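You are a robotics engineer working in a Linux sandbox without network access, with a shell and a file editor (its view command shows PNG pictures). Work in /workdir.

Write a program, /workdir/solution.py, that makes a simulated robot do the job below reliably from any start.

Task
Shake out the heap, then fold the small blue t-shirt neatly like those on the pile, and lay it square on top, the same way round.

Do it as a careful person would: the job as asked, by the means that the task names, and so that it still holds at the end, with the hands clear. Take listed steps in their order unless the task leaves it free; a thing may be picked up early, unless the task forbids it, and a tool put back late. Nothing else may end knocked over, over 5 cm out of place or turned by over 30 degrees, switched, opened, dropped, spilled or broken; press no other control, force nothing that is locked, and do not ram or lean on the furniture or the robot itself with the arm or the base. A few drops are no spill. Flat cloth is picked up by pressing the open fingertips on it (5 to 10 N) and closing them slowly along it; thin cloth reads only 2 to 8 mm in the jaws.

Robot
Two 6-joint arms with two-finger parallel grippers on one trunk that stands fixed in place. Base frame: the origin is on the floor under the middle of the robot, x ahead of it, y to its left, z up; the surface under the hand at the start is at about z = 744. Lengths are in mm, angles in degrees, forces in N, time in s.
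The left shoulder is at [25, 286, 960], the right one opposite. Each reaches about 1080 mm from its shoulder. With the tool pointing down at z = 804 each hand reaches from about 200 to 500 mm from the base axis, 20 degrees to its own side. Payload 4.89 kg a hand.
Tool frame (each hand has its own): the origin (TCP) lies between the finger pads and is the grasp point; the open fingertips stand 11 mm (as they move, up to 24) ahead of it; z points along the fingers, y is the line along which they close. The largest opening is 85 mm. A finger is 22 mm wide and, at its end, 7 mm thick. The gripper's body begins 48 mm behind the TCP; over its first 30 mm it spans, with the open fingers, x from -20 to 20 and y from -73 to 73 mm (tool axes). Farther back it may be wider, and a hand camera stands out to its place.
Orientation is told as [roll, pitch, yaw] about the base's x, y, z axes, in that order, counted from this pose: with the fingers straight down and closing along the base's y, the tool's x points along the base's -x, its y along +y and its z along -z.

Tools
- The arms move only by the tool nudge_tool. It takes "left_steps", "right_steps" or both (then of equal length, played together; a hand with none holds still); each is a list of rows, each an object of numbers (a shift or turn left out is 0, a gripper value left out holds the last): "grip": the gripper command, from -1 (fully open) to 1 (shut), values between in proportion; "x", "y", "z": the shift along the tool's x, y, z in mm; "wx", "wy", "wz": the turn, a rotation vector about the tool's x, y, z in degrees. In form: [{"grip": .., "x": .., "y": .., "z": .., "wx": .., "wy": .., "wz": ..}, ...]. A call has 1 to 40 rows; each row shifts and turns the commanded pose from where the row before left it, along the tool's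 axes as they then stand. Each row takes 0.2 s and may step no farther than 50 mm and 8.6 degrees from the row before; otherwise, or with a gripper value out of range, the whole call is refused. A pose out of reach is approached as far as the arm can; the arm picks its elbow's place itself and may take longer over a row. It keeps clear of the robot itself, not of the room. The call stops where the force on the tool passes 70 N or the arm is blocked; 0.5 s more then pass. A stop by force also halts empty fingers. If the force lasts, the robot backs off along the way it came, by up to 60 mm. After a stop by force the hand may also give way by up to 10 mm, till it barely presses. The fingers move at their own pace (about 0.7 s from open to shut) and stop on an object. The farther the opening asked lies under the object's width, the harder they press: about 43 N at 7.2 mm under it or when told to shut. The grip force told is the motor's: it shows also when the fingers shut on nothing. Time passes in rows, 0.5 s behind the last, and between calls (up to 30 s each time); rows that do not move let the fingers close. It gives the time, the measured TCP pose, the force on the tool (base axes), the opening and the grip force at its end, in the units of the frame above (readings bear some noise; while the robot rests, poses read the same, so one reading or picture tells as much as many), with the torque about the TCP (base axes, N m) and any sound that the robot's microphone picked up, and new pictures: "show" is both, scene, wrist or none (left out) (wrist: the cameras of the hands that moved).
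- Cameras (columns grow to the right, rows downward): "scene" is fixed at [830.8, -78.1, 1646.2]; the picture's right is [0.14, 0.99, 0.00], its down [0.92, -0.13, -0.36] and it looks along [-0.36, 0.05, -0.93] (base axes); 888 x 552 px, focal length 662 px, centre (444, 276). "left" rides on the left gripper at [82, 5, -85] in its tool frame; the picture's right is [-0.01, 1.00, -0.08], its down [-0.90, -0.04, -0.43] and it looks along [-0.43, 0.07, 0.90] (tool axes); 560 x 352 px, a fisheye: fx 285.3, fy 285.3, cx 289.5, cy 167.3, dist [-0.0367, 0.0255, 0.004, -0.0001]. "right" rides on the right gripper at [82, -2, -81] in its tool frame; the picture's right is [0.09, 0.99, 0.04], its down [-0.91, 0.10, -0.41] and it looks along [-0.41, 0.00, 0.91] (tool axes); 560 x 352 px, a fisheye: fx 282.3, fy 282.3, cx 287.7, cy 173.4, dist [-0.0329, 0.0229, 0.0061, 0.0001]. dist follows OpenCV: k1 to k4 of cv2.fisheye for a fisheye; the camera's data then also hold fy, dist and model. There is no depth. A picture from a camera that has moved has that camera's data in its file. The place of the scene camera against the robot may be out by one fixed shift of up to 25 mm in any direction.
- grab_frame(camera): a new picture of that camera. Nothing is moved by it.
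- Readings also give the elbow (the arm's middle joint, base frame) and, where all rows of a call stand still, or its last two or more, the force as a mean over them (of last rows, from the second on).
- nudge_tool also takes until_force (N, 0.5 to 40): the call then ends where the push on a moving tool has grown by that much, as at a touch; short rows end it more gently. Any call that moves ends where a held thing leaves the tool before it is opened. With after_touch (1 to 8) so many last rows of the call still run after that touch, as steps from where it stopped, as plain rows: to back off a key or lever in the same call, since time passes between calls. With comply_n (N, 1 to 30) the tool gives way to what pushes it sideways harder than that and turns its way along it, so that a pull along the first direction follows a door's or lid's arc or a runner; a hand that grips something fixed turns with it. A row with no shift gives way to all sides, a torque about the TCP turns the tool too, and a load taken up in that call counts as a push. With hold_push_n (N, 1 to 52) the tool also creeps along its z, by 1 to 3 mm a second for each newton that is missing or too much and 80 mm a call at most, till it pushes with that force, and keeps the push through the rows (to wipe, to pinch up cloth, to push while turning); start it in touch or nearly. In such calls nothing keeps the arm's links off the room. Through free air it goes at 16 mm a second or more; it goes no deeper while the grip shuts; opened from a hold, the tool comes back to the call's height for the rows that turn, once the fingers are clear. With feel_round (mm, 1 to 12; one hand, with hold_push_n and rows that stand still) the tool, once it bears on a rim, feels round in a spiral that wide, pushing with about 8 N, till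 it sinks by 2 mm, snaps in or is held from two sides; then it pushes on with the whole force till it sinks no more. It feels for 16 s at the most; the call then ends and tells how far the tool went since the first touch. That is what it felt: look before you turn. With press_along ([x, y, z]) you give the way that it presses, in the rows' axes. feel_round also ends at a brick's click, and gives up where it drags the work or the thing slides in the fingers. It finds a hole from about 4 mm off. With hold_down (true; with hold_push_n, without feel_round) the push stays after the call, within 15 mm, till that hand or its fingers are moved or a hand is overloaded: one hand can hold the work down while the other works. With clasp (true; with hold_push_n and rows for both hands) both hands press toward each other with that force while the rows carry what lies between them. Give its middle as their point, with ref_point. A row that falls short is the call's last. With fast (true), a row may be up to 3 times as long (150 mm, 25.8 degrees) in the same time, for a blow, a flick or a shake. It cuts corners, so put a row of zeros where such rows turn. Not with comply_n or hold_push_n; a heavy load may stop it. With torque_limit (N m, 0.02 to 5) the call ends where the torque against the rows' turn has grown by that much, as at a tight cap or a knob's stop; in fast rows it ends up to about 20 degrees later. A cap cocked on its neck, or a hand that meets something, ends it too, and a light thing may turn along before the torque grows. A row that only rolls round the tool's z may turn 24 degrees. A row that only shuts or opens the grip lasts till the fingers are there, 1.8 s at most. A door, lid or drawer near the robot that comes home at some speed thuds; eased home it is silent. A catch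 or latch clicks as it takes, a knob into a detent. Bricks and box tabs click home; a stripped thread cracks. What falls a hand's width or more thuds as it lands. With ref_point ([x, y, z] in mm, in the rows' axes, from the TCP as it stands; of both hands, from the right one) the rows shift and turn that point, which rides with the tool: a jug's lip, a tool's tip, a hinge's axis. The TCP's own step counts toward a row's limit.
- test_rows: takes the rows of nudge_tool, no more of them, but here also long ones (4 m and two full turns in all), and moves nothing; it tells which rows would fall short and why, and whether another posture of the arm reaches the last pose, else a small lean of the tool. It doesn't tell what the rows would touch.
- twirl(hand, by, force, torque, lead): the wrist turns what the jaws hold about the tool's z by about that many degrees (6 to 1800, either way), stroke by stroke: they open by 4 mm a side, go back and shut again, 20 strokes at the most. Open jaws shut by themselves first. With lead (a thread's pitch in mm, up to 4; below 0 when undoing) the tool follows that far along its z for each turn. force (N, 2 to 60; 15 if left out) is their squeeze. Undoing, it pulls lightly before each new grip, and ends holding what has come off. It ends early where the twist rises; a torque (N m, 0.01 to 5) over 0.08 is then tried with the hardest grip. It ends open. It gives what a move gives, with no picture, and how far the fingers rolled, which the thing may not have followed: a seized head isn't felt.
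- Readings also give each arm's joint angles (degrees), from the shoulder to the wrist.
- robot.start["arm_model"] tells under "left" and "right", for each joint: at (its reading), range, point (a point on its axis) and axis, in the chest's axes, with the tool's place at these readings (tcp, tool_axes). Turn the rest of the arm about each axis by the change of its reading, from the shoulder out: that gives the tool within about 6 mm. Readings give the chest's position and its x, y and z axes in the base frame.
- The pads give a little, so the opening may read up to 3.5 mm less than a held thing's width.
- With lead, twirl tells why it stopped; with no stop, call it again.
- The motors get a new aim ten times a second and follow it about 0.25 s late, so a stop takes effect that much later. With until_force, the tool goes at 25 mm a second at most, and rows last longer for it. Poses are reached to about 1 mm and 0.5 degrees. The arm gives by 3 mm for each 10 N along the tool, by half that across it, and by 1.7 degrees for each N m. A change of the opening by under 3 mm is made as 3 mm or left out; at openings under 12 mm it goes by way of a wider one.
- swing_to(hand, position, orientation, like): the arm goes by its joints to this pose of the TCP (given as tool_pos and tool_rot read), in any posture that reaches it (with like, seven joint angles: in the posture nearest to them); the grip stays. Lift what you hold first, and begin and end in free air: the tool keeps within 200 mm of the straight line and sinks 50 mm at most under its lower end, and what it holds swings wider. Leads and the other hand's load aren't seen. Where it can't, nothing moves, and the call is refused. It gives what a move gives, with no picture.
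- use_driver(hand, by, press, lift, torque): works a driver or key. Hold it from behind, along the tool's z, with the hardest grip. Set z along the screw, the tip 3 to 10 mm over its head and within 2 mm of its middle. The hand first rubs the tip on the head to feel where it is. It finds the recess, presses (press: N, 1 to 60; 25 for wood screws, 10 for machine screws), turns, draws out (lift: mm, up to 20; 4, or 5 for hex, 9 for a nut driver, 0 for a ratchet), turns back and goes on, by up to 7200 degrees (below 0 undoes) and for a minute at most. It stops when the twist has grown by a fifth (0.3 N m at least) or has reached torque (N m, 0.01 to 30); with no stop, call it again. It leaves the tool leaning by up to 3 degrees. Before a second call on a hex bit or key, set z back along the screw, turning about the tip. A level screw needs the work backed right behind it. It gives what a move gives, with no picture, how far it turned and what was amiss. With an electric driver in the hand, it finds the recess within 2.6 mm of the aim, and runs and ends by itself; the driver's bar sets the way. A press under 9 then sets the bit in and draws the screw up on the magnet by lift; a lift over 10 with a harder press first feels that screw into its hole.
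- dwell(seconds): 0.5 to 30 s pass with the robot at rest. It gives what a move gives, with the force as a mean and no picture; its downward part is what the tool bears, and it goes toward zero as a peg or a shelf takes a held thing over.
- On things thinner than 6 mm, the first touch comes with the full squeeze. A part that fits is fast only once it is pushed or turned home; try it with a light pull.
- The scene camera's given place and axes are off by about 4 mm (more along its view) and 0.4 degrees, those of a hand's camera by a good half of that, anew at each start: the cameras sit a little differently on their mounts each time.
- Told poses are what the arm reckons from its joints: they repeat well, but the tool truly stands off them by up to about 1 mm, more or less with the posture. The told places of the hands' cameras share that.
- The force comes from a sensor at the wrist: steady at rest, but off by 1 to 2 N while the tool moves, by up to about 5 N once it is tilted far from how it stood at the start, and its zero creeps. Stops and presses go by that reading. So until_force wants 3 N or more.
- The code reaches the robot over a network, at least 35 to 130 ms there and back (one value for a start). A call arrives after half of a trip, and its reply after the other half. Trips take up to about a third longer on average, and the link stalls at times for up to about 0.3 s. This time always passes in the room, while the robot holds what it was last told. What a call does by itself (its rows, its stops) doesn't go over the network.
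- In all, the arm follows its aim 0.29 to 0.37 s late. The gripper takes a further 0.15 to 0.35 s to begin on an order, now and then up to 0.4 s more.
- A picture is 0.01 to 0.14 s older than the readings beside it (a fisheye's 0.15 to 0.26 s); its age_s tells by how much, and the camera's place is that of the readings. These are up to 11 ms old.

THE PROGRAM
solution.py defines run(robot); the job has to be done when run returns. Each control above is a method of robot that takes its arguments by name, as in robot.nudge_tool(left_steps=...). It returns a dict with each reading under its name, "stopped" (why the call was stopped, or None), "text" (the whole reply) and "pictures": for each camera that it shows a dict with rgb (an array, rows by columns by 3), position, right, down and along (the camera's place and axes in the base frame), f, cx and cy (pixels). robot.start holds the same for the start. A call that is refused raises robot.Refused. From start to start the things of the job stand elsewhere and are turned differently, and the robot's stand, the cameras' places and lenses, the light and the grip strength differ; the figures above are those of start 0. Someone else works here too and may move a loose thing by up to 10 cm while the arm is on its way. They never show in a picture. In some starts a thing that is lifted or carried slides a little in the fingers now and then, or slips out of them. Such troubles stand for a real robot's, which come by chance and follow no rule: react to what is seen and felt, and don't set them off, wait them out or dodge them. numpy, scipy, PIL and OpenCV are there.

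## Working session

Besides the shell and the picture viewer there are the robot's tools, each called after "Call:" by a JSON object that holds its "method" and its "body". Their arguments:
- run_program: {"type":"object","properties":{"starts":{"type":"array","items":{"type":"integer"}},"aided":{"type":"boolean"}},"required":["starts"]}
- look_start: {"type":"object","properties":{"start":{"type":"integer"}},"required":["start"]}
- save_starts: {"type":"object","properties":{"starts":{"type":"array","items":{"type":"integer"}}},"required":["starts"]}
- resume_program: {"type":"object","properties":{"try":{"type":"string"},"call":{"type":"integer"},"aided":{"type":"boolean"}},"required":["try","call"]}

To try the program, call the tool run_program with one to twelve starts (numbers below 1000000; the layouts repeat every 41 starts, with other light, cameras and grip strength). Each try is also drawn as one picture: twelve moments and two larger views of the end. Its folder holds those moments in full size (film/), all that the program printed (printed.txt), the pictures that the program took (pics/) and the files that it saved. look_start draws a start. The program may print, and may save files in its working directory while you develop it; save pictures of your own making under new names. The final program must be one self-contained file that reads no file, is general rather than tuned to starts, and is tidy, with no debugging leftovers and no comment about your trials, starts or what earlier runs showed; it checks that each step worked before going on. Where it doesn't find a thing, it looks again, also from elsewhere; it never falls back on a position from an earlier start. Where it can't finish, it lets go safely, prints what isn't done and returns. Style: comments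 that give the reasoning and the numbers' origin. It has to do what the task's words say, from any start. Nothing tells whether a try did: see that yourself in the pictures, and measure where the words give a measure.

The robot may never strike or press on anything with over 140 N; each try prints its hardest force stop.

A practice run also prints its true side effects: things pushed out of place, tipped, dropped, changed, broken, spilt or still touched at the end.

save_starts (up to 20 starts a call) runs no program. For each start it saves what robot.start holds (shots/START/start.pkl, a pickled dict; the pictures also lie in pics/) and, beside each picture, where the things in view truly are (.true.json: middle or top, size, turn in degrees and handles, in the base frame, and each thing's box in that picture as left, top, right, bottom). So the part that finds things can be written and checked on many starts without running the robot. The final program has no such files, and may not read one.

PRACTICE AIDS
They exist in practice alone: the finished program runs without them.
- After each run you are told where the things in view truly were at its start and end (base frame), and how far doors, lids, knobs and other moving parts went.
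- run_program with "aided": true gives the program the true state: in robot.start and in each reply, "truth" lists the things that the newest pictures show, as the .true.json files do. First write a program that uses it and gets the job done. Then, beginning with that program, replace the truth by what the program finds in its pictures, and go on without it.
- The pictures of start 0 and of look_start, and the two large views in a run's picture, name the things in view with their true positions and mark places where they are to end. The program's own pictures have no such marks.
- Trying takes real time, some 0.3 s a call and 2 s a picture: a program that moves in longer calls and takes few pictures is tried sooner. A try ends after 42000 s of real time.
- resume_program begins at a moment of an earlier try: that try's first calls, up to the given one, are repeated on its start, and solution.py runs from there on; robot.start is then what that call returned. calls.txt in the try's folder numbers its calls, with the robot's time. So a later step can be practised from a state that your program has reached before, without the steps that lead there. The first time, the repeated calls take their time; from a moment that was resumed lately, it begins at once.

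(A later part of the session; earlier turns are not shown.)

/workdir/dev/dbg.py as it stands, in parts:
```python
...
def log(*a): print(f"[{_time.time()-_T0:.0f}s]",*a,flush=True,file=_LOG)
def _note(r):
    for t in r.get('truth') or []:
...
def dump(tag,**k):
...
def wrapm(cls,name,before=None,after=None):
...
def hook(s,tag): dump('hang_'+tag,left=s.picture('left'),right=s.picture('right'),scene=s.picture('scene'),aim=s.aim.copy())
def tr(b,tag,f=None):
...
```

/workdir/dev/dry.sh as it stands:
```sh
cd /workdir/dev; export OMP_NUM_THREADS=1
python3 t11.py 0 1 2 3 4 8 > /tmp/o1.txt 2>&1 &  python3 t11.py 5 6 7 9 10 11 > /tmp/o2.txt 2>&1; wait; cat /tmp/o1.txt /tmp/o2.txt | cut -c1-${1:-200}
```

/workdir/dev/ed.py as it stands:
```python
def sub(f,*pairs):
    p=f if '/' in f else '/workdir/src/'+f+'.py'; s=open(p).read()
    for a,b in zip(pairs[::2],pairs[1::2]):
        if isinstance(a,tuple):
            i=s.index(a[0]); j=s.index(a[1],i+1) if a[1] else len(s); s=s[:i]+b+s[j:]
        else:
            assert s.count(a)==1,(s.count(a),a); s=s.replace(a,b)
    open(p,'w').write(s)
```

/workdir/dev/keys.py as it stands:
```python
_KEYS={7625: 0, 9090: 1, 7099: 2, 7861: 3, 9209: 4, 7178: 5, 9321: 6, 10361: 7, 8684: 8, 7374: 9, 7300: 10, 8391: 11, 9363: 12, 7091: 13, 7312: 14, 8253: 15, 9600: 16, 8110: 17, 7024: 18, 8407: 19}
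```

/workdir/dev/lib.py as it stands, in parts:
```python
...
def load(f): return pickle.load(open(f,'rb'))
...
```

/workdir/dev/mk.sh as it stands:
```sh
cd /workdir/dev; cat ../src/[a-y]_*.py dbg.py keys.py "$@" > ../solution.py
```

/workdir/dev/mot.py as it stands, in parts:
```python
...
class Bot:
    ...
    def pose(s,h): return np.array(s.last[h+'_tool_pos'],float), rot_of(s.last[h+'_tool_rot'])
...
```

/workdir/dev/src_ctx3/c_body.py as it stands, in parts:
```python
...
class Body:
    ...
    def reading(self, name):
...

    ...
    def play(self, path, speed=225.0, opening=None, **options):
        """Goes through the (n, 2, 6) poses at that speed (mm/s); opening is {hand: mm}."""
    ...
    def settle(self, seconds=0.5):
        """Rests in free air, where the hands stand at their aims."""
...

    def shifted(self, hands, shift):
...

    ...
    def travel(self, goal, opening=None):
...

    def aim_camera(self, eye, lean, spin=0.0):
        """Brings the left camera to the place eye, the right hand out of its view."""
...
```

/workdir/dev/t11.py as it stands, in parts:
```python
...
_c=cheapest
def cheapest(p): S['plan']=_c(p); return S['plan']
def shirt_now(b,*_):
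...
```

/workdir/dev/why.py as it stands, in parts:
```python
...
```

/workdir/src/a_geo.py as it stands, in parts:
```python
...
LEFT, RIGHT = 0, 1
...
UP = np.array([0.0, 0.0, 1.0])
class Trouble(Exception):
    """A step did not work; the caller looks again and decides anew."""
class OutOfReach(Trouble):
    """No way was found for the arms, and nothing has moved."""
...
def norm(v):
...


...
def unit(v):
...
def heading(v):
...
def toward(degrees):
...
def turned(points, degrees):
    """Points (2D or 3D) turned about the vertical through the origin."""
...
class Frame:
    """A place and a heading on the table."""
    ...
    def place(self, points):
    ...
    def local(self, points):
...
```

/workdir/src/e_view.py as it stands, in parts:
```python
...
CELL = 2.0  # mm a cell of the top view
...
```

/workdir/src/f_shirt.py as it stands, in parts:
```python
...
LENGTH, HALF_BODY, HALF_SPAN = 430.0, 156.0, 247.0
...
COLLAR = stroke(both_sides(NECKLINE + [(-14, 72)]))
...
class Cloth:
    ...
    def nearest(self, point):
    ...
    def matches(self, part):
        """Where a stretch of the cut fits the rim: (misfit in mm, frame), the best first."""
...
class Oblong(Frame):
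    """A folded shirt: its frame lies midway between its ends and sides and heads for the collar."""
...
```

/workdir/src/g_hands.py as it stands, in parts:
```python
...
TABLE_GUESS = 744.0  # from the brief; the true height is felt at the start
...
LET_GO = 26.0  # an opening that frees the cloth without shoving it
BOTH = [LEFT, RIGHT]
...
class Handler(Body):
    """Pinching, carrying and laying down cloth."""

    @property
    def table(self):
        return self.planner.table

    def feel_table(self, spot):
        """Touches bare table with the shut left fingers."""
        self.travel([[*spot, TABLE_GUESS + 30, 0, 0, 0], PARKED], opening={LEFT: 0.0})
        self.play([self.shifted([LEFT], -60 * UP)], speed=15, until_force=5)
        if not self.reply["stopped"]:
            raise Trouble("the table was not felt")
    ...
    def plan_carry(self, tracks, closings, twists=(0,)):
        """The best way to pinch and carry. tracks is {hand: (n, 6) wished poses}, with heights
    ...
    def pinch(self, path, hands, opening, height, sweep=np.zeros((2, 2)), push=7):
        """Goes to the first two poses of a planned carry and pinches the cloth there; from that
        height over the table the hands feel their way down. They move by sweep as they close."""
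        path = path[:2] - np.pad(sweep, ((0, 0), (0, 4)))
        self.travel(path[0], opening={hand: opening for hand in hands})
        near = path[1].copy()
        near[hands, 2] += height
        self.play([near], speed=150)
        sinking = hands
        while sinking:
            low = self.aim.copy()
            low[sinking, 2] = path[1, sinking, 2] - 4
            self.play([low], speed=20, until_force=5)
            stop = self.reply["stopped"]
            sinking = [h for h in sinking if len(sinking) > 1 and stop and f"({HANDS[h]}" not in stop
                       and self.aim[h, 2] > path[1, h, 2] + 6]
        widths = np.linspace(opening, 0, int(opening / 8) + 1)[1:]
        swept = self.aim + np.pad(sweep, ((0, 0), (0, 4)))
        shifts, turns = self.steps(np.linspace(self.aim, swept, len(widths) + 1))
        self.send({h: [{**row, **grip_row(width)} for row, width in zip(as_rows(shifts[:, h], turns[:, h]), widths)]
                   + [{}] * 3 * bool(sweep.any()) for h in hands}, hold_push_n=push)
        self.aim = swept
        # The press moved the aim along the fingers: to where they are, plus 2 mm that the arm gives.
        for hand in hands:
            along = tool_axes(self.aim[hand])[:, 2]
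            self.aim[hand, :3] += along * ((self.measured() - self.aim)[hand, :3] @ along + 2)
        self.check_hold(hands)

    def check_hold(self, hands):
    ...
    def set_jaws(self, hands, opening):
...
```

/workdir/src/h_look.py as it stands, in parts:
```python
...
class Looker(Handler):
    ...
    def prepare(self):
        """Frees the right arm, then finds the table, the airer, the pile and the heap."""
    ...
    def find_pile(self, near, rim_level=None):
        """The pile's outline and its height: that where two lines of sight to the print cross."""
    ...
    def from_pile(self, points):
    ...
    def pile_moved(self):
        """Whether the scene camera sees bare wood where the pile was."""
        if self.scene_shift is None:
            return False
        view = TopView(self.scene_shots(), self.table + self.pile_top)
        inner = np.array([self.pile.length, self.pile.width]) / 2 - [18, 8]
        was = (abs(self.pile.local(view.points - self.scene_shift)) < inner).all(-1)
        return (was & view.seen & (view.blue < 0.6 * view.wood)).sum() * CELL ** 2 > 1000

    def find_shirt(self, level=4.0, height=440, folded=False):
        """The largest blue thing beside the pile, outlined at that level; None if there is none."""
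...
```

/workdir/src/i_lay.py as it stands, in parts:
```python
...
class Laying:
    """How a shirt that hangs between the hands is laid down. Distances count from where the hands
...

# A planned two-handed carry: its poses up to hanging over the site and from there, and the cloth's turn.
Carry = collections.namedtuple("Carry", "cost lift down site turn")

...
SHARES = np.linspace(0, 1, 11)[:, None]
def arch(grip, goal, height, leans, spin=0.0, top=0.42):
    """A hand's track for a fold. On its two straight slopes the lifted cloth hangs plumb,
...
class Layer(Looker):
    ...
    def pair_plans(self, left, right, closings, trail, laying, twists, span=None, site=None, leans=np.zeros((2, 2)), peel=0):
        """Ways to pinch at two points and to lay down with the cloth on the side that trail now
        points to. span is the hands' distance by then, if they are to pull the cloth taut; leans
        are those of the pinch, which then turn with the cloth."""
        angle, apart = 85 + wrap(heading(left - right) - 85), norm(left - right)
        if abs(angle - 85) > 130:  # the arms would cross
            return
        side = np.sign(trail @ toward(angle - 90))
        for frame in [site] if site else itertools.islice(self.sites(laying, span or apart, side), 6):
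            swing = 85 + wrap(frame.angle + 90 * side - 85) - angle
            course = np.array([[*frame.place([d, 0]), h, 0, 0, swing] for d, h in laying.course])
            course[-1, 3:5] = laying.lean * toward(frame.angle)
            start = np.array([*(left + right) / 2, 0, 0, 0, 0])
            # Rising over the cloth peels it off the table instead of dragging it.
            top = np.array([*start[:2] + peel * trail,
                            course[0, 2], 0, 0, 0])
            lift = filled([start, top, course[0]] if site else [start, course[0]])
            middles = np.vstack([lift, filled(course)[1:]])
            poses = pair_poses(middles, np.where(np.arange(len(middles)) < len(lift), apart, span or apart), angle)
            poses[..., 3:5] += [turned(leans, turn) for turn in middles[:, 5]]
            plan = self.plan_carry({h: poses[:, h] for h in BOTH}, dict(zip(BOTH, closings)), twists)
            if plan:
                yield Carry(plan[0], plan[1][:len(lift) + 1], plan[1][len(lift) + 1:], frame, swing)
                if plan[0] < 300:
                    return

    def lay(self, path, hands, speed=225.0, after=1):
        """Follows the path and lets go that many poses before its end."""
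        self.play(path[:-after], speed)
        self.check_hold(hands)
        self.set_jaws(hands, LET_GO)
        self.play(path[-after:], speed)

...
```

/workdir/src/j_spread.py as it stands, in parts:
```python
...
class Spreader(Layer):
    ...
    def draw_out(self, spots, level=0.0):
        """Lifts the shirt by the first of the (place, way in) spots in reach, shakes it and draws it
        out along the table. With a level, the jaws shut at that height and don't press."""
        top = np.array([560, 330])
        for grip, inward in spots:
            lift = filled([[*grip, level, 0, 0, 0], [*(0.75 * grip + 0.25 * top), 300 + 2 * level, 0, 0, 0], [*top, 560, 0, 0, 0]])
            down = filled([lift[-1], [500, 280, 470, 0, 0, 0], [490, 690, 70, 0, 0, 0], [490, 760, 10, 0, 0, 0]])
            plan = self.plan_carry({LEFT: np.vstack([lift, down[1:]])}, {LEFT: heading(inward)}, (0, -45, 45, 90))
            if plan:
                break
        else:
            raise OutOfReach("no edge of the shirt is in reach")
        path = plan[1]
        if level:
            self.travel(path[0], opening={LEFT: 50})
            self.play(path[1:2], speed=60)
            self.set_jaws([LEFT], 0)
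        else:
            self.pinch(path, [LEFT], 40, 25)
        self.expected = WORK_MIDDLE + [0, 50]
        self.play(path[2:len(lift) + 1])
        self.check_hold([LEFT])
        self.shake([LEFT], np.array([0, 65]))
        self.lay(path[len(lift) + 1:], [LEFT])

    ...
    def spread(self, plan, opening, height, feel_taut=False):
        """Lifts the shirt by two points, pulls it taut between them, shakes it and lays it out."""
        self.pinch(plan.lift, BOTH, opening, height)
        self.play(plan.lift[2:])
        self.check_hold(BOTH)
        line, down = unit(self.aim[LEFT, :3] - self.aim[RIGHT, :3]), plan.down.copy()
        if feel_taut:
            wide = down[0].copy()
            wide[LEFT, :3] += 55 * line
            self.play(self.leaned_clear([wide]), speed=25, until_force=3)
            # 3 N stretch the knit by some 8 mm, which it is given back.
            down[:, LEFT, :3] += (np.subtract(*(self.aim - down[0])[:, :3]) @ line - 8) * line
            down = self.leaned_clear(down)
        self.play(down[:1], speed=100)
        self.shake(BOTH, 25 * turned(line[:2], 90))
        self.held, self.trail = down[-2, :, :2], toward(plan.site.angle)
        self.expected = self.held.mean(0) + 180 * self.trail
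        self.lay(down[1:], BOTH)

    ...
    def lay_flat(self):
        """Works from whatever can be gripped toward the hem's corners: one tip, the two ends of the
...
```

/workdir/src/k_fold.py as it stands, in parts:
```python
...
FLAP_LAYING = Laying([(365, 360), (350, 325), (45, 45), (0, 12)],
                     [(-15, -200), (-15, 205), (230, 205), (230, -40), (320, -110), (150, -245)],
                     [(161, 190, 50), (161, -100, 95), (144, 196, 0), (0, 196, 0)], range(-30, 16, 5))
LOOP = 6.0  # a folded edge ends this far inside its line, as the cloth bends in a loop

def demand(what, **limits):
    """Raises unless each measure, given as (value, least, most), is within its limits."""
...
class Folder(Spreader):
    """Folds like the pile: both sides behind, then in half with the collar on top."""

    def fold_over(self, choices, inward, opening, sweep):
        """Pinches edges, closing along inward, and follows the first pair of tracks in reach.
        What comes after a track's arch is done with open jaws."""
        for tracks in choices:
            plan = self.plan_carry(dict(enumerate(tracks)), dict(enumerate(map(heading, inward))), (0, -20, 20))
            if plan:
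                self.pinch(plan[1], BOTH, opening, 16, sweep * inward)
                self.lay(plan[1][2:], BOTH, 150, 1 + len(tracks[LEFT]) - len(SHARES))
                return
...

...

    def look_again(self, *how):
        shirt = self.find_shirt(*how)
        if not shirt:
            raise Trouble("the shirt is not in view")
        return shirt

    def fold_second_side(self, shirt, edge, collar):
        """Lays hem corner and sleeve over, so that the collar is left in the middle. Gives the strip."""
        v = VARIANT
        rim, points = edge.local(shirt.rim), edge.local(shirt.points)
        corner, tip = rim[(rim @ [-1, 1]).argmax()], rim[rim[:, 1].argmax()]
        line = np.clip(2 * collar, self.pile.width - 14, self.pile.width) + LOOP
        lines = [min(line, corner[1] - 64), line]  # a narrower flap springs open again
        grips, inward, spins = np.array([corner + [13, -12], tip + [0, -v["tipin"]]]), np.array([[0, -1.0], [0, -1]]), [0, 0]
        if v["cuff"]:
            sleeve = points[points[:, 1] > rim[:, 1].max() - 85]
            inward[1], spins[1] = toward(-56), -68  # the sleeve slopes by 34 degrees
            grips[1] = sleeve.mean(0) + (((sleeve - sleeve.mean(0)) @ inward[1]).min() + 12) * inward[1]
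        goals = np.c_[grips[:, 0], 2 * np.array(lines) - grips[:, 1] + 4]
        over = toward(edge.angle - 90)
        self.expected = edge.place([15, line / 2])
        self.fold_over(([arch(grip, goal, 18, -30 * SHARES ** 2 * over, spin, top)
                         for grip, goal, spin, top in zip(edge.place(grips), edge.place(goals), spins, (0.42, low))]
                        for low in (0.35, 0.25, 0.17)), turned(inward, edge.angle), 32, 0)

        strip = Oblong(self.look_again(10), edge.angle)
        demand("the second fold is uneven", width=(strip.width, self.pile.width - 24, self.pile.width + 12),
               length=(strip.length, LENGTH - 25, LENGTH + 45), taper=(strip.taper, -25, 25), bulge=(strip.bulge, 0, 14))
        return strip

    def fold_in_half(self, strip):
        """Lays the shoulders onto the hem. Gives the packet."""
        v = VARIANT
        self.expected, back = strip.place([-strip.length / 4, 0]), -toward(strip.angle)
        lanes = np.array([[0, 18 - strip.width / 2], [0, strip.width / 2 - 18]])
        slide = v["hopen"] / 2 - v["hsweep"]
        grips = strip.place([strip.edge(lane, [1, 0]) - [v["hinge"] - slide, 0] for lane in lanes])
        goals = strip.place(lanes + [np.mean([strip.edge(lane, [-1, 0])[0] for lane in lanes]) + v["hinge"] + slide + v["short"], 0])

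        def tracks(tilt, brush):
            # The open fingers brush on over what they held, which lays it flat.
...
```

View /workdir/pics/m0.png

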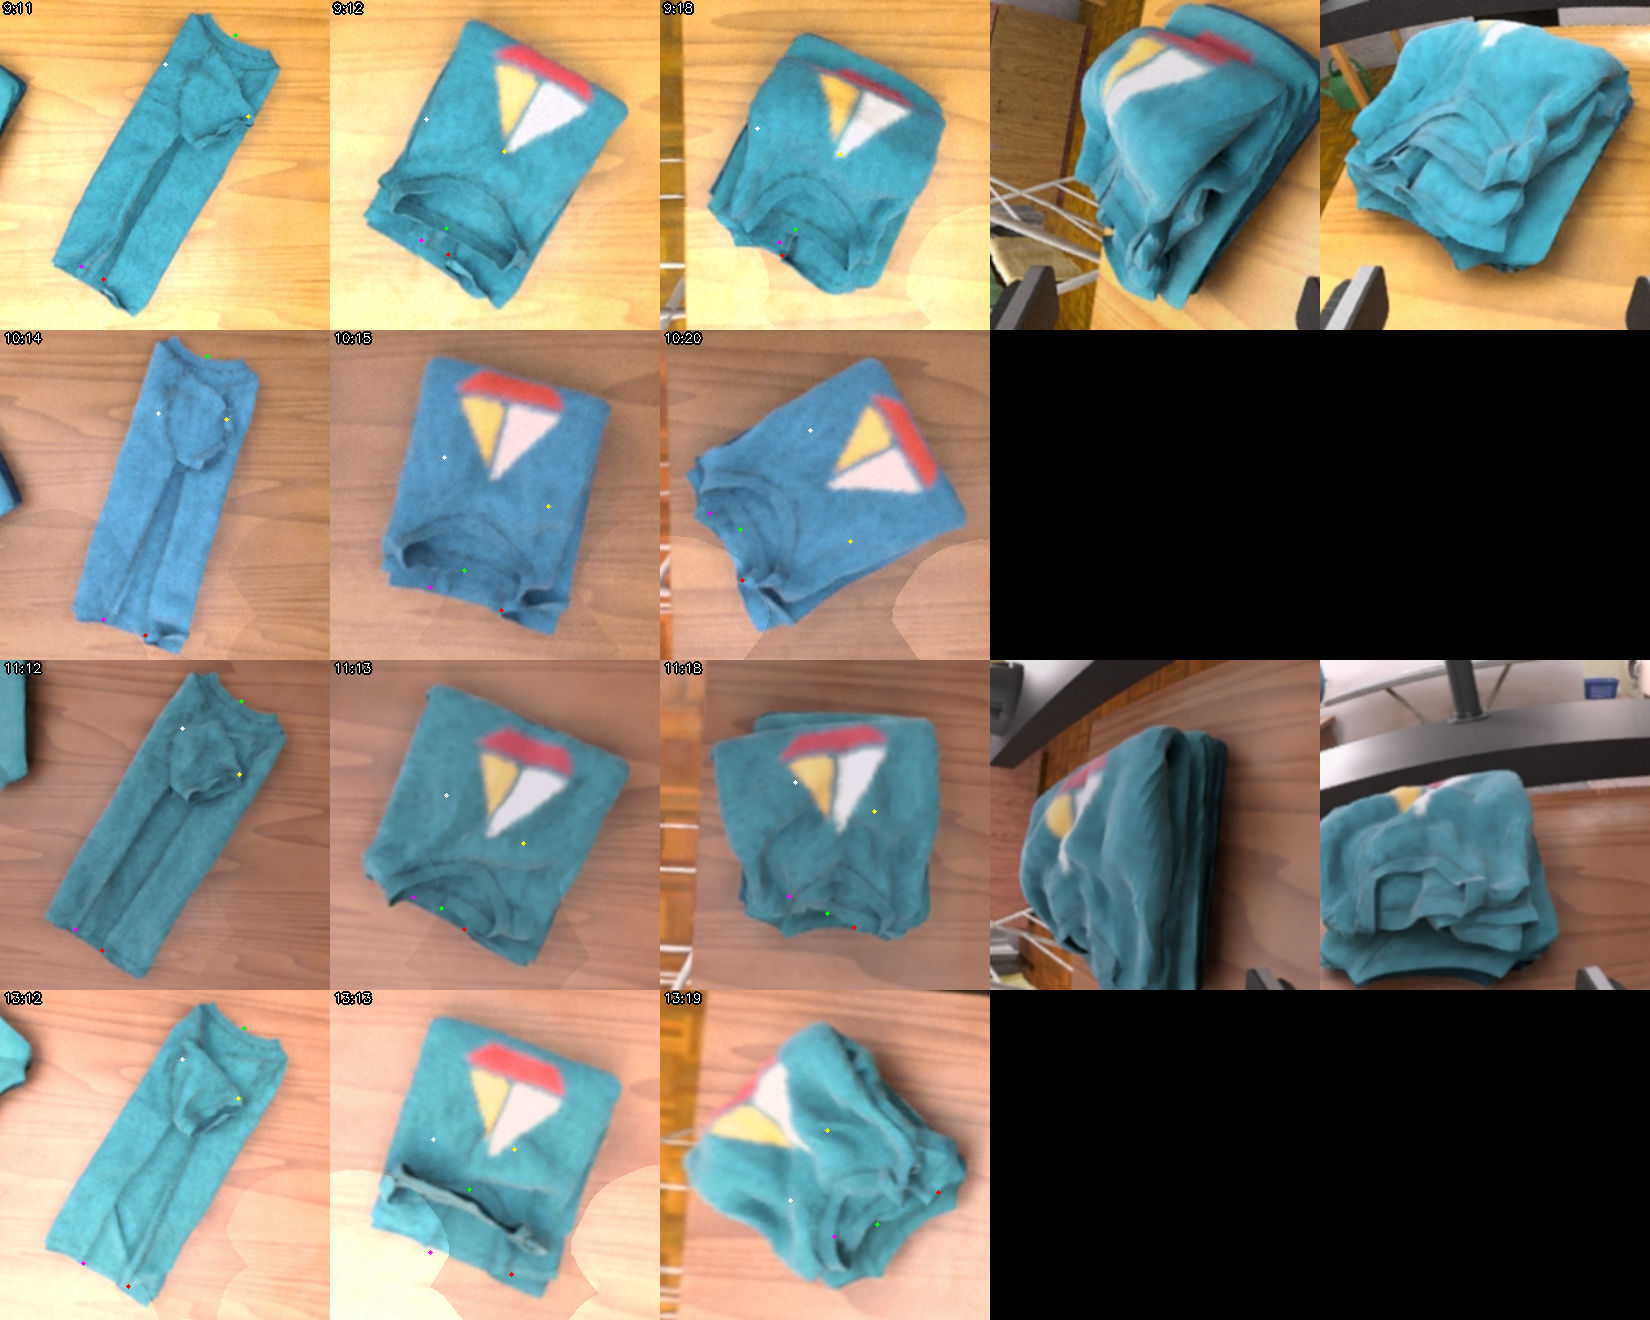

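```bash
cd /workdir; rm -rf src_ctx4; cp -r src src_ctx4; cd dev; cat > /tmp/p.py <<'EOF'
from ed import sub
sub('g_hands',
'''        """Goes to the first two poses of a planned carry and pinches the cloth there; from that
        height over the table the hands feel their way down. They move by sweep as they close."""
''','''        """Goes to the first two poses of a planned carry and pinches the cloth there; from that
        height over the table the hands feel their way down. They move by sweep as they close."""
        self.way = path
''',
'''    """Pinching, carrying and laying down cloth."""
''','''    """Pinching, carrying and laying down cloth."""

    way = None  # the path of the last carry
''')
sub('h_look',
'''        return (was & view.seen & (view.blue < 0.6 * view.wood)).sum() * CELL ** 2 > 1000
''','''        patches, _ = ndi.label(ndi.binary_opening(view.seen & (view.blue < 0.6 * view.wood), iterations=3))
        wood = (patches > 0) & (np.bincount(patches.ravel())[patches] * CELL ** 2 > 10000)  # prints are smaller
        return (was & wood).sum() * CELL ** 2 > 1000
''')
sub('i_lay',
'''# A planned two-handed carry: its poses up to hanging over the site and from there, and the cloth's turn.
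Carry = collections.namedtuple("Carry", "cost lift down site turn")''',
'''# A planned two-handed carry; at the pose numbered top the cloth hangs over the site.
Carry = collections.namedtuple("Carry", "cost path top site")''',
'Carry(plan[0], plan[1][:len(lift) + 1], plan[1][len(lift) + 1:], frame, swing)','Carry(*plan, len(lift), frame)',
('    def lay(self','def cheapest'),
'''    def lay(self, path, hands, speed=225.0):
        """Follows the path and lets go before its last pose."""
        self.play(path[:-1], speed)
        self.check_hold(hands)
        self.set_jaws(hands, LET_GO)
        self.play(path[-1:], speed)

    def recover(self, trouble):
        """What a hand still holds is taken back the way it came, and the hands rise."""
        print(f"Trying anew: {trouble}.")
        self.settle()
        widths = self.reading("grip_width")
        if ((0.8 < widths) & (widths < LET_GO - 4)).any():
            back = self.way[max(1, abs(self.way - self.aim).sum((1, 2)).argmin()):0:-1].copy()
            back[..., 2] = np.maximum(back[..., 2], self.table + 15)
            self.expected = back[-1, back[-1, :, 2] < self.table + 100, :2].mean(0)
            with contextlib.suppress(Trouble):
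                self.play(back, 150)
        self.set_jaws(BOTH, LET_GO)
        self.play([self.shifted(self.aim[:, 2] < self.table + 130, 60 * UP)])


''')
sub('j_spread',
'''            self.travel(path[0], opening={LEFT: 50})
''','''            self.way = path
            self.travel(path[0], opening={LEFT: 50})
''',
'''        self.pinch(plan.lift, BOTH, opening, height)
        self.play(plan.lift[2:])
''','''        self.pinch(plan.path, BOTH, opening, height)
        self.play(plan.path[2:plan.top + 1])
''','plan.down.copy()','plan.path[plan.top + 1:].copy()')
sub('k_fold',('    def fold_over(',None),'''    def look_again(self, *how):
        shirt = self.find_shirt(*how)
        if not shirt:
            raise Trouble("the shirt is not in view")
        return shirt

    def fold_over(self, choices, inward, opening, sweep):
        """Pinches edges, closing along inward, and follows the first pair of tracks in reach."""
        for tracks in choices:
            plan = self.plan_carry(dict(enumerate(tracks)), dict(enumerate(map(heading, inward))), (0, -20, 20))
            if plan:
                self.pinch(plan[1], BOTH, opening, 16, sweep * inward)
                self.lay(plan[1][2:], BOTH, 150)
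                return
        raise OutOfReach("the fold is out of reach")

    def fold_first_side(self, shirt, hem, yoke):
        """Lifted by its fold line, the side falls against the back. The shirt is laid face down."""
        left = shirt.nearest(hem.place([0, HALF_FOLDED])) + 11 * toward(hem.angle)
        right = yoke.place([-35, HALF_FOLDED + 3])
        trail = turned(unit(right - left), 90)
        plan = cheapest(self.pair_plans(left, right, [heading(trail)] * 2, trail, FLAP_LAYING, (0, -25, 25)))
        self.pinch(plan.path, BOTH, 32, 12)
        self.expected = plan.site.place([140, 0])
        self.lay(plan.path[2:], BOTH, 180)
        return Frame(plan.site.origin, plan.site.angle - 90)

    def check_first_side(self, held):
        """Gives the shirt, its folded edge, which heads for the collar, and the collar's distance from that."""
        shirt = self.look_again(4)
        along, aside = held.local(shirt.rim).T
        fold = np.argsort(np.where(abs(along) < 165, aside, np.inf))[:160]
        slope, offset = np.polyfit(along[fold], aside[fold], 1)
        edge = Frame(held.place([0, offset]), held.angle + np.degrees(np.arctan(slope)))
        collar = min((edge.local(frame.origin) for misfit, frame in shirt.matches(COLLAR) if misfit < 3),
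                     key=lambda place: norm(place - [230, HALF_FOLDED]), default=np.zeros(2))
        demand("the first fold is uneven", bend=(np.ptp(aside[fold] - slope * along[fold]), 0, 22),
               collar=(collar[1] - HALF_FOLDED, -20, 10), span=(np.ptp(aside) - HALF_SPAN, 0, HALF_FOLDED + 25))
        return shirt, edge, collar[1]

    def fold_second_side(self, seen, deeper):
        """Lays hem corner and sleeve over, so that the collar is left in the middle."""
        shirt, edge, collar = seen
        rim = edge.local(shirt.rim)
        corner, tip = rim[(rim @ [-1, 1]).argmax()], rim[rim[:, 1].argmax()]
        line = np.clip(2 * collar, self.pile.width - 14, self.pile.width) + LOOP
        lines = np.array([min(line, corner[1] - 64), line])  # a narrower flap springs open again
        grips = np.array([corner + [13, -12 - deeper], tip + [0, -18 - deeper]])
        goals = np.c_[grips[:, 0], 2 * lines - grips[:, 1] + 4]
        over = toward(edge.angle - 90)
        self.fold_over(([arch(grip, goal, 18, -30 * SHARES ** 2 * over, 0, top)
                         for grip, goal, top in zip(edge.place(grips), edge.place(goals), (0.42, low))]
                        for low in (0.35, 0.25, 0.17)), np.array([over, over]), 32, 0)
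        self.expected = edge.place([15, line / 2])
        return edge.angle

    def check_strip(self, angle):
        strip = Oblong(self.look_again(10), angle)
        demand("the second fold is uneven", width=(strip.width - self.pile.width, -24, 12),
               length=(strip.length - LENGTH, -25, 45), taper=(strip.taper, -25, 25), bulge=(strip.bulge, 0, 14))
        return strip

    def fold_in_half(self, strip, deeper):
        """Lays the shoulders onto the hem."""
        v = VARIANT
        slant, sides, back = v["slant"], np.array([[-1], [1]]), -toward(strip.angle)
        outward = np.array([toward(-slant), toward(slant)])
        aims = np.c_[[strip.length / 2 - v["hback"]] * 2, sides * (strip.width / 2 - v["hlane"])]
        grips = np.array([strip.edge(aim - 20 * out, out) for aim, out in zip(aims, outward)]) - (v["hin"] + deeper) * outward
        hem = np.mean([strip.edge(lane, [-1, 0])[0] for lane in sides * [0, 50]])
        slide = (v["hopen"] / 2 - v["hsweep"]) * outward[0, 0]
        goals = np.c_[hem + strip.length / 2 - grips[:, 0] + 2 * slide + v["short"], grips[:, 1]]
        inward = turned(-outward, strip.angle)

        def tracks(roll, share):
            spins = -2 * slant * share * sides[:, 0]
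            return [arch(grip, goal, 22, (roll * (1 - SHARES) ** 2 - 25 * SHARES ** 2) * back + v["htilt"] * (1 - SHARES) * way, spin)
                    for grip, goal, spin, way in zip(strip.place(grips), strip.place(goals), spins, inward)]

        self.fold_over([tracks(0, v["share"]), tracks(0, 0.6 * v["share"])], inward, v["hopen"], v["hsweep"])
        self.expected = strip.place([-strip.length / 4, 0])
        return strip.angle + 180

    def check_packet(self, angle):
        packet = Oblong(self.look_again(18, 380, True), angle)
        self.compare_with_pile("the folded shirt is not neat", packet)
        return packet

    def compare_with_pile(self, what, packet):
        """The print shows whether the front is centred and the collar lies flat."""
        def to_collar(oblong):
            return oblong.length / 2 - np.percentile(oblong.printed[:, 0], 95)

        demand(what, print=(100 * len(packet.printed) / len(self.pile.printed), 60, 170))
        demand(what, length=(packet.length - self.pile.length, -22, 20), width=(packet.width - self.pile.width, -20, 20),
               taper=(packet.taper, -35, 35), bulge=(packet.bulge, 0, 14), fill=(100 * packet.fill, 86, 102),
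               aside=(packet.printed[:, 1].mean() - self.pile.printed[:, 1].mean(), -15, 15),
               collar=(to_collar(packet) - to_collar(self.pile), -15, 22))

    def stack(self, packet, deeper):
        """Hanging by the corners of its fold, the packet pulls itself smooth. It is let down collar first."""
        v = VARIANT
        self.pile, self.pile_top = self.find_pile(self.pile.origin)
        lanes = np.array([[0, 1], [0, -1]]) * (packet.width / 2 - v["lane"])
        grips = np.array([packet.edge(lane, [-1, 0]) for lane in lanes]) + [v["inset"] + deeper, 0]
        inward, hang, top = np.array([toward(packet.angle)] * 2), packet.length - 25, self.pile_top
        far = hang + v["drag"]
        laying = Laying([(far + 10, top + hang + 45), (far, top + hang + 10), (40, top + 40), (0, top + 20)], lean=v["lean"])
        site = Frame(self.pile.place(grips.mean(0)), self.pile.angle)
        plan = cheapest(self.pair_plans(*packet.place(grips), [packet.angle] * 2, inward[0], laying, (0, -20, 20),
                                        site=site, leans=v["tilt"] * inward, peel=v["peel"]))
        self.pinch(plan.path, BOTH, v["opening"], 24, v["sweep"] * inward, 8)
        self.play(plan.path[2:plan.top + 1], 120)
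        self.check_hold(BOTH)
        if self.pile_moved():
            raise Trouble("the pile has been moved")
        self.expected = self.pile.origin
        self.lay(plan.path[plan.top + 1:], BOTH, v["speed"])
        return packet

    def check_stack(self, packet):
        stack, top = self.find_pile(self.pile.origin, self.pile_top + 15)
        demand("the shirt is not square on the pile", height=(top - self.pile_top, 10, 65),
               overhang=(self.from_pile(stack.place(stack.rim)).max(), 0, 22),
               offset=(norm(stack.place(stack.printed.mean(0)) - self.pile.place(packet.printed.mean(0))), 0, 20))

    def persist(self, check, step, known):
        """A step that fails is taken back and tried with a deeper grip, while the shirt passes its check."""
        for deeper in (0, 5, 10):
            seen = check(known)
            try:
                return step(seen, deeper)
            except Trouble as trouble:
                self.recover(trouble)
        raise Trouble("a step failed three times")

    def fold_and_stack(self):
        held = self.fold_first_side(*self.lay_flat())
        angle = self.persist(self.check_first_side, self.fold_second_side, held)
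        angle = self.persist(self.check_strip, self.fold_in_half, angle)
        self.check_stack(self.persist(self.check_packet, self.stack, angle))


def run(robot):
    job = Folder(robot, TABLE_GUESS)
    try:
        job.prepare()
        for _ in range(ATTEMPTS):
            try:
                job.fold_and_stack()
                print("The shirt lies folded on the pile.")
                return
            except Trouble as trouble:
                job.recover(trouble)
        print("Not done: the shirt is not folded neatly on the pile.")
    except (Trouble, robot.Refused) as trouble:
        job.set_jaws(BOTH, LET_GO)
        print(f"Not done: the shirt is not folded and stacked, as {trouble}.")
''','LOOP = 6.0','HALF_FOLDED = 89.0  # half the width of the shirts on the pile\nLOOP = 6.0')
EOF
PYTHONPATH=. python3 /tmp/p.py
cat > e9.py <<'EOF'
ATTEMPTS=3
H0=dict(slant=0,hback=10,hlane=18,hin=20,hopen=40,hsweep=0,short=-6,htilt=0,share=1)
H45=dict(slant=45,hback=24,hlane=8,hin=20,hopen=36,hsweep=8,short=0,htilt=8,share=1)
H90=dict(slant=90,hback=42,hlane=8,hin=14,hopen=36,hsweep=8,short=0,htilt=12,share=0.85)
VARIANT=dict(H90,lane=20,inset=18,sweep=10,tilt=25,opening=44,drag=10,lean=0,peel=130,speed=80)
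OPT={}
LENIENT+=['not neat','not square']
def sides(b,c,h=150): dump('side',cams=[b.aim_camera(np.array([*(c+d),b.table+h+50]),l) for d,l in(([0,230],(-20,-55)),([230,60],(-70,-10)))])
wrapm(Folder,'check_strip',after=lambda s,r,*a:tr(s,'strip',r))
wrapm(Folder,'check_packet',after=lambda s,r,*a:tr(s,'packet',r))
def _done(b,r,packet):
    tr(b,'result',b.pile); sides(b,b.pile.origin); log('DONE',b.reply['clock'])
wrapm(Folder,'check_stack',after=_done)
wrapm(Looker,'pile_moved',after=lambda b,r:(hook(b,'over'),tr(b,'over',Frame(b.aim[:,:2].mean(0),heading(b.aim[0]-b.aim[1])-90))))
class _Late(Exception): pass
def _late(s,*a):
    if s.reply['clock']>400: raise _Late()
wrapm(Folder,'find_hem',before=_late)
_run=run
def run(robot):
    h=int(abs(robot.start['left_tool_pos'][0])*10+abs(robot.start['left_tool_pos'][1])*10); k=_KEYS.get(h,h)
    VARIANT.update([H0,H45,H90][int(_os.environ.get('HV',k%3))])
    VARIANT.update({n:v[k%len(v)] for n,v in OPT.items()}); log(k,VARIANT); _note(robot.start)
    try: _run(robot)
    except _Late: log('LATE')
EOF
sh mk.sh e9.py; for h in 0 1 2; do HV=$h sh dry.sh 400 | sed 's/.*second/second/' | paste -s -d' ' | sed 's/--- /\n/g'; done
```

```text
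0 Traceback (most recent call last):   File "/workdir/dev/t11.py", line 36, in <module>     S.update(act=None,a=None,l=L[k],n=0); _LOG.flush(); n0=len(open('log.txt').readlines()); print('---',k); run(fake.Fake(k,lambda *a:[])); _LOG.flush()                                                                                                              ~~~^^^^^^^^^^^^^^^^^^^^^^^^^^^   File "/workdir/solution.py", line 1351, in run     try: _run(robot)          ~~~~^^^^^^^   File "/workdir/solution.py", line 1270, in run     job.fold_and_stack()     ~~~~~~~~~~~~~~~~~~^^   File "/workdir/solution.py", line 1260, in fold_and_stack     angle = self.persist(self.check_strip, self.fold_in_half, angle)   File "/workdir/solution.py", line 1250, in persist     seen = check(known)   File "/workdir/solution.py", line 1295, in g     r=f(s,*a,**k)   File "/workdir/solution.py", line 1178, in check_strip     strip = Oblong(self.look_again(10), angle)                    ~~~~~~~~~~~~~~~^^^^   File "/workdir/solution.py", line 1122, in look_again     shirt = self.find_shirt(*how)   File "/workdir/dev/t11.py", line 28, in shirt_now second_side': return rect(Frame(a[1].place([14,83]),a[1].angle),436,166)                                                   ^^^^^^^^^^ AttributeError: 'int' object has no attribute 'place' 
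5 Traceback (most recent call last):   File "/workdir/dev/t11.py", line 36, in <module>     S.update(act=None,a=None,l=L[k],n=0); _LOG.flush(); n0=len(open('log.txt').readlines()); print('---',k); run(fake.Fake(k,lambda *a:[])); _LOG.flush()                                                                                                              ~~~^^^^^^^^^^^^^^^^^^^^^^^^^^^   File "/workdir/solution.py", line 1351, in run     try: _run(robot)          ~~~~^^^^^^^   File "/workdir/solution.py", line 1270, in run     job.fold_and_stack()     ~~~~~~~~~~~~~~~~~~^^   File "/workdir/solution.py", line 1260, in fold_and_stack     angle = self.persist(self.check_strip, self.fold_in_half, angle)   File "/workdir/solution.py", line 1250, in persist     seen = check(known)   File "/workdir/solution.py", line 1295, in g     r=f(s,*a,**k)   File "/workdir/solution.py", line 1178, in check_strip     strip = Oblong(self.look_again(10), angle)                    ~~~~~~~~~~~~~~~^^^^   File "/workdir/solution.py", line 1122, in look_again     shirt = self.find_shirt(*how)   File "/workdir/dev/t11.py", line 28, in shirt_now second_side': return rect(Frame(a[1].place([14,83]),a[1].angle),436,166)                                                   ^^^^^^^^^^ AttributeError: 'int' object has no attribute 'place'

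0 Traceback (most recent call last):   File "/workdir/dev/t11.py", line 36, in <module>     S.update(act=None,a=None,l=L[k],n=0); _LOG.flush(); n0=len(open('log.txt').readlines()); print('---',k); run(fake.Fake(k,lambda *a:[])); _LOG.flush()                                                                                                              ~~~^^^^^^^^^^^^^^^^^^^^^^^^^^^   File "/workdir/solution.py", line 1351, in run     try: _run(robot)          ~~~~^^^^^^^   File "/workdir/solution.py", line 1270, in run     job.fold_and_stack()     ~~~~~~~~~~~~~~~~~~^^   File "/workdir/solution.py", line 1260, in fold_and_stack     angle = self.persist(self.check_strip, self.fold_in_half, angle)   File "/workdir/solution.py", line 1250, in persist     seen = check(known)   File "/workdir/solution.py", line 1295, in g     r=f(s,*a,**k)   File "/workdir/solution.py", line 1178, in check_strip     strip = Oblong(self.look_again(10), angle)                    ~~~~~~~~~~~~~~~^^^^   File "/workdir/solution.py", line 1122, in look_again     shirt = self.find_shirt(*how)   File "/workdir/dev/t11.py", line 28, in shirt_now second_side': return rect(Frame(a[1].place([14,83]),a[1].angle),436,166)                                                   ^^^^^^^^^^ AttributeError: 'int' object has no attribute 'place' 
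5 Traceback (most recent call last):   File "/workdir/dev/t11.py", line 36, in <module>     S.update(act=None,a=None,l=L[k],n=0); _LOG.flush(); n0=len(open('log.txt').readlines()); print('---',k); run(fake.Fake(k,lambda *a:[])); _LOG.flush()                                                                                                              ~~~^^^^^^^^^^^^^^^^^^^^^^^^^^^   File "/workdir/solution.py", line 1351, in run     try: _run(robot)          ~~~~^^^^^^^   File "/workdir/solution.py", line 1270, in run     job.fold_and_stack()     ~~~~~~~~~~~~~~~~~~^^   File "/workdir/solution.py", line 1260, in fold_and_stack     angle = self.persist(self.check_strip, self.fold_in_half, angle)   File "/workdir/solution.py", line 1250, in persist     seen = check(known)   File "/workdir/solution.py", line 1295, in g     r=f(s,*a,**k)   File "/workdir/solution.py", line 1178, in check_strip     strip = Oblong(self.look_again(10), angle)                    ~~~~~~~~~~~~~~~^^^^   File "/workdir/solution.py", line 1122, in look_again     shirt = self.find_shirt(*how)   File "/workdir/dev/t11.py", line 28, in shirt_now second_side': return rect(Frame(a[1].place([14,83]),a[1].angle),436,166)                                                   ^^^^^^^^^^ AttributeError: 'int' object has no attribute 'place'

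0 Traceback (most recent call last):   File "/workdir/dev/t11.py", line 36, in <module>     S.update(act=None,a=None,l=L[k],n=0); _LOG.flush(); n0=len(open('log.txt').readlines()); print('---',k); run(fake.Fake(k,lambda *a:[])); _LOG.flush()                                                                                                              ~~~^^^^^^^^^^^^^^^^^^^^^^^^^^^   File "/workdir/solution.py", line 1351, in run     try: _run(robot)          ~~~~^^^^^^^   File "/workdir/solution.py", line 1270, in run     job.fold_and_stack()     ~~~~~~~~~~~~~~~~~~^^   File "/workdir/solution.py", line 1260, in fold_and_stack     angle = self.persist(self.check_strip, self.fold_in_half, angle)   File "/workdir/solution.py", line 1250, in persist     seen = check(known)   File "/workdir/solution.py", line 1295, in g     r=f(s,*a,**k)   File "/workdir/solution.py", line 1178, in check_strip     strip = Oblong(self.look_again(10), angle)                    ~~~~~~~~~~~~~~~^^^^   File "/workdir/solution.py", line 1122, in look_again     shirt = self.find_shirt(*how)   File "/workdir/dev/t11.py", line 28, in shirt_now second_side': return rect(Frame(a[1].place([14,83]),a[1].angle),436,166)                                                   ^^^^^^^^^^ AttributeError: 'int' object has no attribute 'place' 
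5 Traceback (most recent call last):   File "/workdir/dev/t11.py", line 36, in <module>     S.update(act=None,a=None,l=L[k],n=0); _LOG.flush(); n0=len(open('log.txt').readlines()); print('---',k); run(fake.Fake(k,lambda *a:[])); _LOG.flush()                                                                                                              ~~~^^^^^^^^^^^^^^^^^^^^^^^^^^^   File "/workdir/solution.py", line 1351, in run     try: _run(robot)          ~~~~^^^^^^^   File "/workdir/solution.py", line 1270, in run     job.fold_and_stack()     ~~~~~~~~~~~~~~~~~~^^   File "/workdir/solution.py", line 1260, in fold_and_stack     angle = self.persist(self.check_strip, self.fold_in_half, angle)   File "/workdir/solution.py", line 1250, in persist     seen = check(known)   File "/workdir/solution.py", line 1295, in g     r=f(s,*a,**k)   File "/workdir/solution.py", line 1178, in check_strip     strip = Oblong(self.look_again(10), angle)                    ~~~~~~~~~~~~~~~^^^^   File "/workdir/solution.py", line 1122, in look_again     shirt = self.find_shirt(*how)   File "/workdir/dev/t11.py", line 28, in shirt_now second_side': return rect(Frame(a[1].place([14,83]),a[1].angle),436,166)                                                   ^^^^^^^^^^ AttributeError: 'int' object has no attribute 'place'
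```

```bash
cd /workdir/dev; sed -i "s/Frame(a\[1\].place(\[14,83\]),a\[1\].angle)/Frame(a[0][1].place([14,83]),a[0][1].angle)/" t11.py; sed -i 's/hsweep=0,short=-6/hsweep=0,short=-16/' e9.py; sh mk.sh e9.py; for h in 0 1 2; do HV=$h sh dry.sh 400 | sed 's/.*second/second/' | paste -s -d' ' | sed 's/--- /\n/g' | cut -c1-200 | head -14; done
```

```text
0 The shirt lies folded on the pile. second 101 half 201 carry 57 [] 
1 The shirt lies folded on the pile. second None 83 half 220 carry 70 [] 
2 The shirt lies folded on the pile. second 64 half 201 carry 93 [] 
3 The shirt lies folded on the pile. second 139 half 161 carry 78 [] 
4 The shirt lies folded on the pile. second 74 half 206 carry 96 [] 
8 The shirt lies folded on the pile. second 119 half 148 carry 45 [] 
5 The shirt lies folded on the pile. second 82 half 164 carry 45 [] 
6 The shirt lies folded on the pile. second 103 half 182 carry 58 [] 
7 The shirt lies folded on the pile. second 92 half 141 carry 80 [] 
9 The shirt lies folded on the pile. second 89 half 220 carry 63 [] 
10 The shirt lies folded on the pile. second 66 half 106 carry 70 [] 
11 The shirt lies folded on the pile. second 140 half 217 carry 81 []

0 The shirt lies folded on the pile. second 101 half 175 carry 57 [] 
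1 The shirt lies folded on the pile. second None 83 half 165 carry 70 [] 
2 The shirt lies folded on the pile. second 64 half 178 carry 93 [] 
3 The shirt lies folded on the pile. second 139 half 165 carry 78 [] 
4 The shirt lies folded on the pile. second 74 half 113 carry 96 [] 
8 The shirt lies folded on the pile. second 119 half 151 carry 45 [] 
5 The shirt lies folded on the pile. second 82 half 94 carry 45 [] 
6 The shirt lies folded on the pile. second 103 half 151 carry 58 [] 
7 The shirt lies folded on the pile. second 92 half 100 carry 80 [] 
9 The shirt lies folded on the pile. second 89 half 110 carry 63 [] 
10 The shirt lies folded on the pile. second 66 half 58 carry 70 [] 
11 The shirt lies folded on the pile. second 140 half 211 carry 81 []

0 The shirt lies folded on the pile. second 101 half 125 carry 57 [] 
1 The shirt lies folded on the pile. second None 83 half 166 carry 70 [] 
2 The shirt lies folded on the pile. second 64 half 150 carry 93 [] 
3 The shirt lies folded on the pile. second 139 half 108 carry 78 [] 
4 The shirt lies folded on the pile. second 74 half 79 carry 96 [] 
8 The shirt lies folded on the pile. second 119 half 109 carry 45 [] 
5 The shirt lies folded on the pile. second 82 half 84 carry 45 [] 
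6 The shirt lies folded on the pile. second 103 half 93 carry 58 [] 
7 The shirt lies folded on the pile. second 92 half 40 carry 80 [] 
9 The shirt lies folded on the pile. second 89 half 77 carry 63 [] 
10 The shirt lies folded on the pile. second 66 half 46 carry 70 [] 
11 The shirt lies folded on the pile. second 140 half 184 carry 81 []
```

```bash
cd /workdir/dev; cat > /tmp/p.py <<'EOF'
from ed import sub
sub('k_fold','''+ [v["inset"] + deeper, 0]
''','''+ [v["inset"] + deeper, 0]
        slide = v["opening"] / 2 * toward(v["tilt"])[0] - v["sweep"]
''','*packet.place(grips), [packet','*packet.place(grips - [slide, 0]), [packet')
sub('./e9.py',"inset=18,","inset=28,","    VARIANT.update({n:v","""    VARIANT.update([dict(),dict(tilt=10,opening=40,sweep=16,lean=25),dict(sweep=20,drag=25,speed=150),dict(tilt=15,inset=24,sweep=10,drag=0,lean=20,lane=16)][k//3%4])
    VARIANT.update({n:v""")
EOF
PYTHONPATH=. python3 /tmp/p.py; sh mk.sh e9.py; cat keys.py; OMP_NUM_THREADS=1 python3 t11.py 3; ls ../shots
```

```text
_KEYS={7625: 0, 9090: 1, 7099: 2, 7861: 3, 9209: 4, 7178: 5, 9321: 6, 10361: 7, 8684: 8, 7374: 9, 7300: 10, 8391: 11, 9363: 12, 7091: 13, 7312: 14, 8253: 15, 9600: 16, 8110: 17, 7024: 18, 8407: 19}
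--- 3
The shirt lies folded on the pile.
draw 2 rough 5 swap 15 hem 48 swap 19 hem 53 first 58 second 139 half 161 carry 74 []
0
1
10
11
12
13
14
15
16
17
18
19
2
3
4
5
6
7
8
9
```

```bash
cd /workdir; ls runs | tail -3; python3 -c "import ast;ast.parse(open('solution.py').read())"; tail -12 solution.py
```

```text
011_start19
011_start8
011_start9
class _Late(Exception): pass
def _late(s,*a):
    if s.reply['clock']>400: raise _Late()
wrapm(Folder,'find_hem',before=_late)
_run=run
def run(robot):
    h=int(abs(robot.start['left_tool_pos'][0])*10+abs(robot.start['left_tool_pos'][1])*10); k=_KEYS.get(h,h)
    VARIANT.update([H0,H45,H90][int(_os.environ.get('HV',k%3))])
    VARIANT.update([dict(),dict(tilt=10,opening=40,sweep=16,lean=25),dict(sweep=20,drag=25,speed=150),dict(tilt=15,inset=24,sweep=10,drag=0,lean=20,lane=16)][k//3%4])
    VARIANT.update({n:v[k%len(v)] for n,v in OPT.items()}); log(k,VARIANT); _note(robot.start)
    try: _run(robot)
    except _Late: log('LATE')
```

```bash
cd /workdir/dev; python3 - <<'EOF'
import pickle
P=[[round(x) for x in pickle.load(open(f'../shots/{k}/start.pkl','rb'))['left_tool_pos'][:2]]+[round(x) for x in pickle.load(open(f'../shots/{k}/start.pkl','rb'))['right_tool_pos'][:2]] for k in range(20)]
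open('keys.py','w').write(f"def _key(r): return int(norm(np.array({P})-[*r.start['left_tool_pos'][:2],*r.start['right_tool_pos'][:2]]).argmin())\n")
EOF
sed -i 's/    h=int(abs(robot.start.*/    k=_key(robot)/' e9.py; sh mk.sh e9.py; OMP_NUM_THREADS=1 V=1 python3 t11.py 5 | head -4
```

```text
--- 5
The shirt lies folded on the pile.
5 {'slant': 90, 'hback': 42, 'hlane': 8, 'hin': 14, 'hopen': 36, 'hsweep': 8, 'short': 0, 'htilt': 12, 'share': 0.85, 'lane': 20, 'inset': 28, 'sweep': 16, 'tilt': 10, 'opening': 40, 'drag': 10, 'lean': 25, 'peel': 130, 'speed': 80}
HEM None False area 15504.0 print 0.0 whole True [56.2, 58.0] None
```

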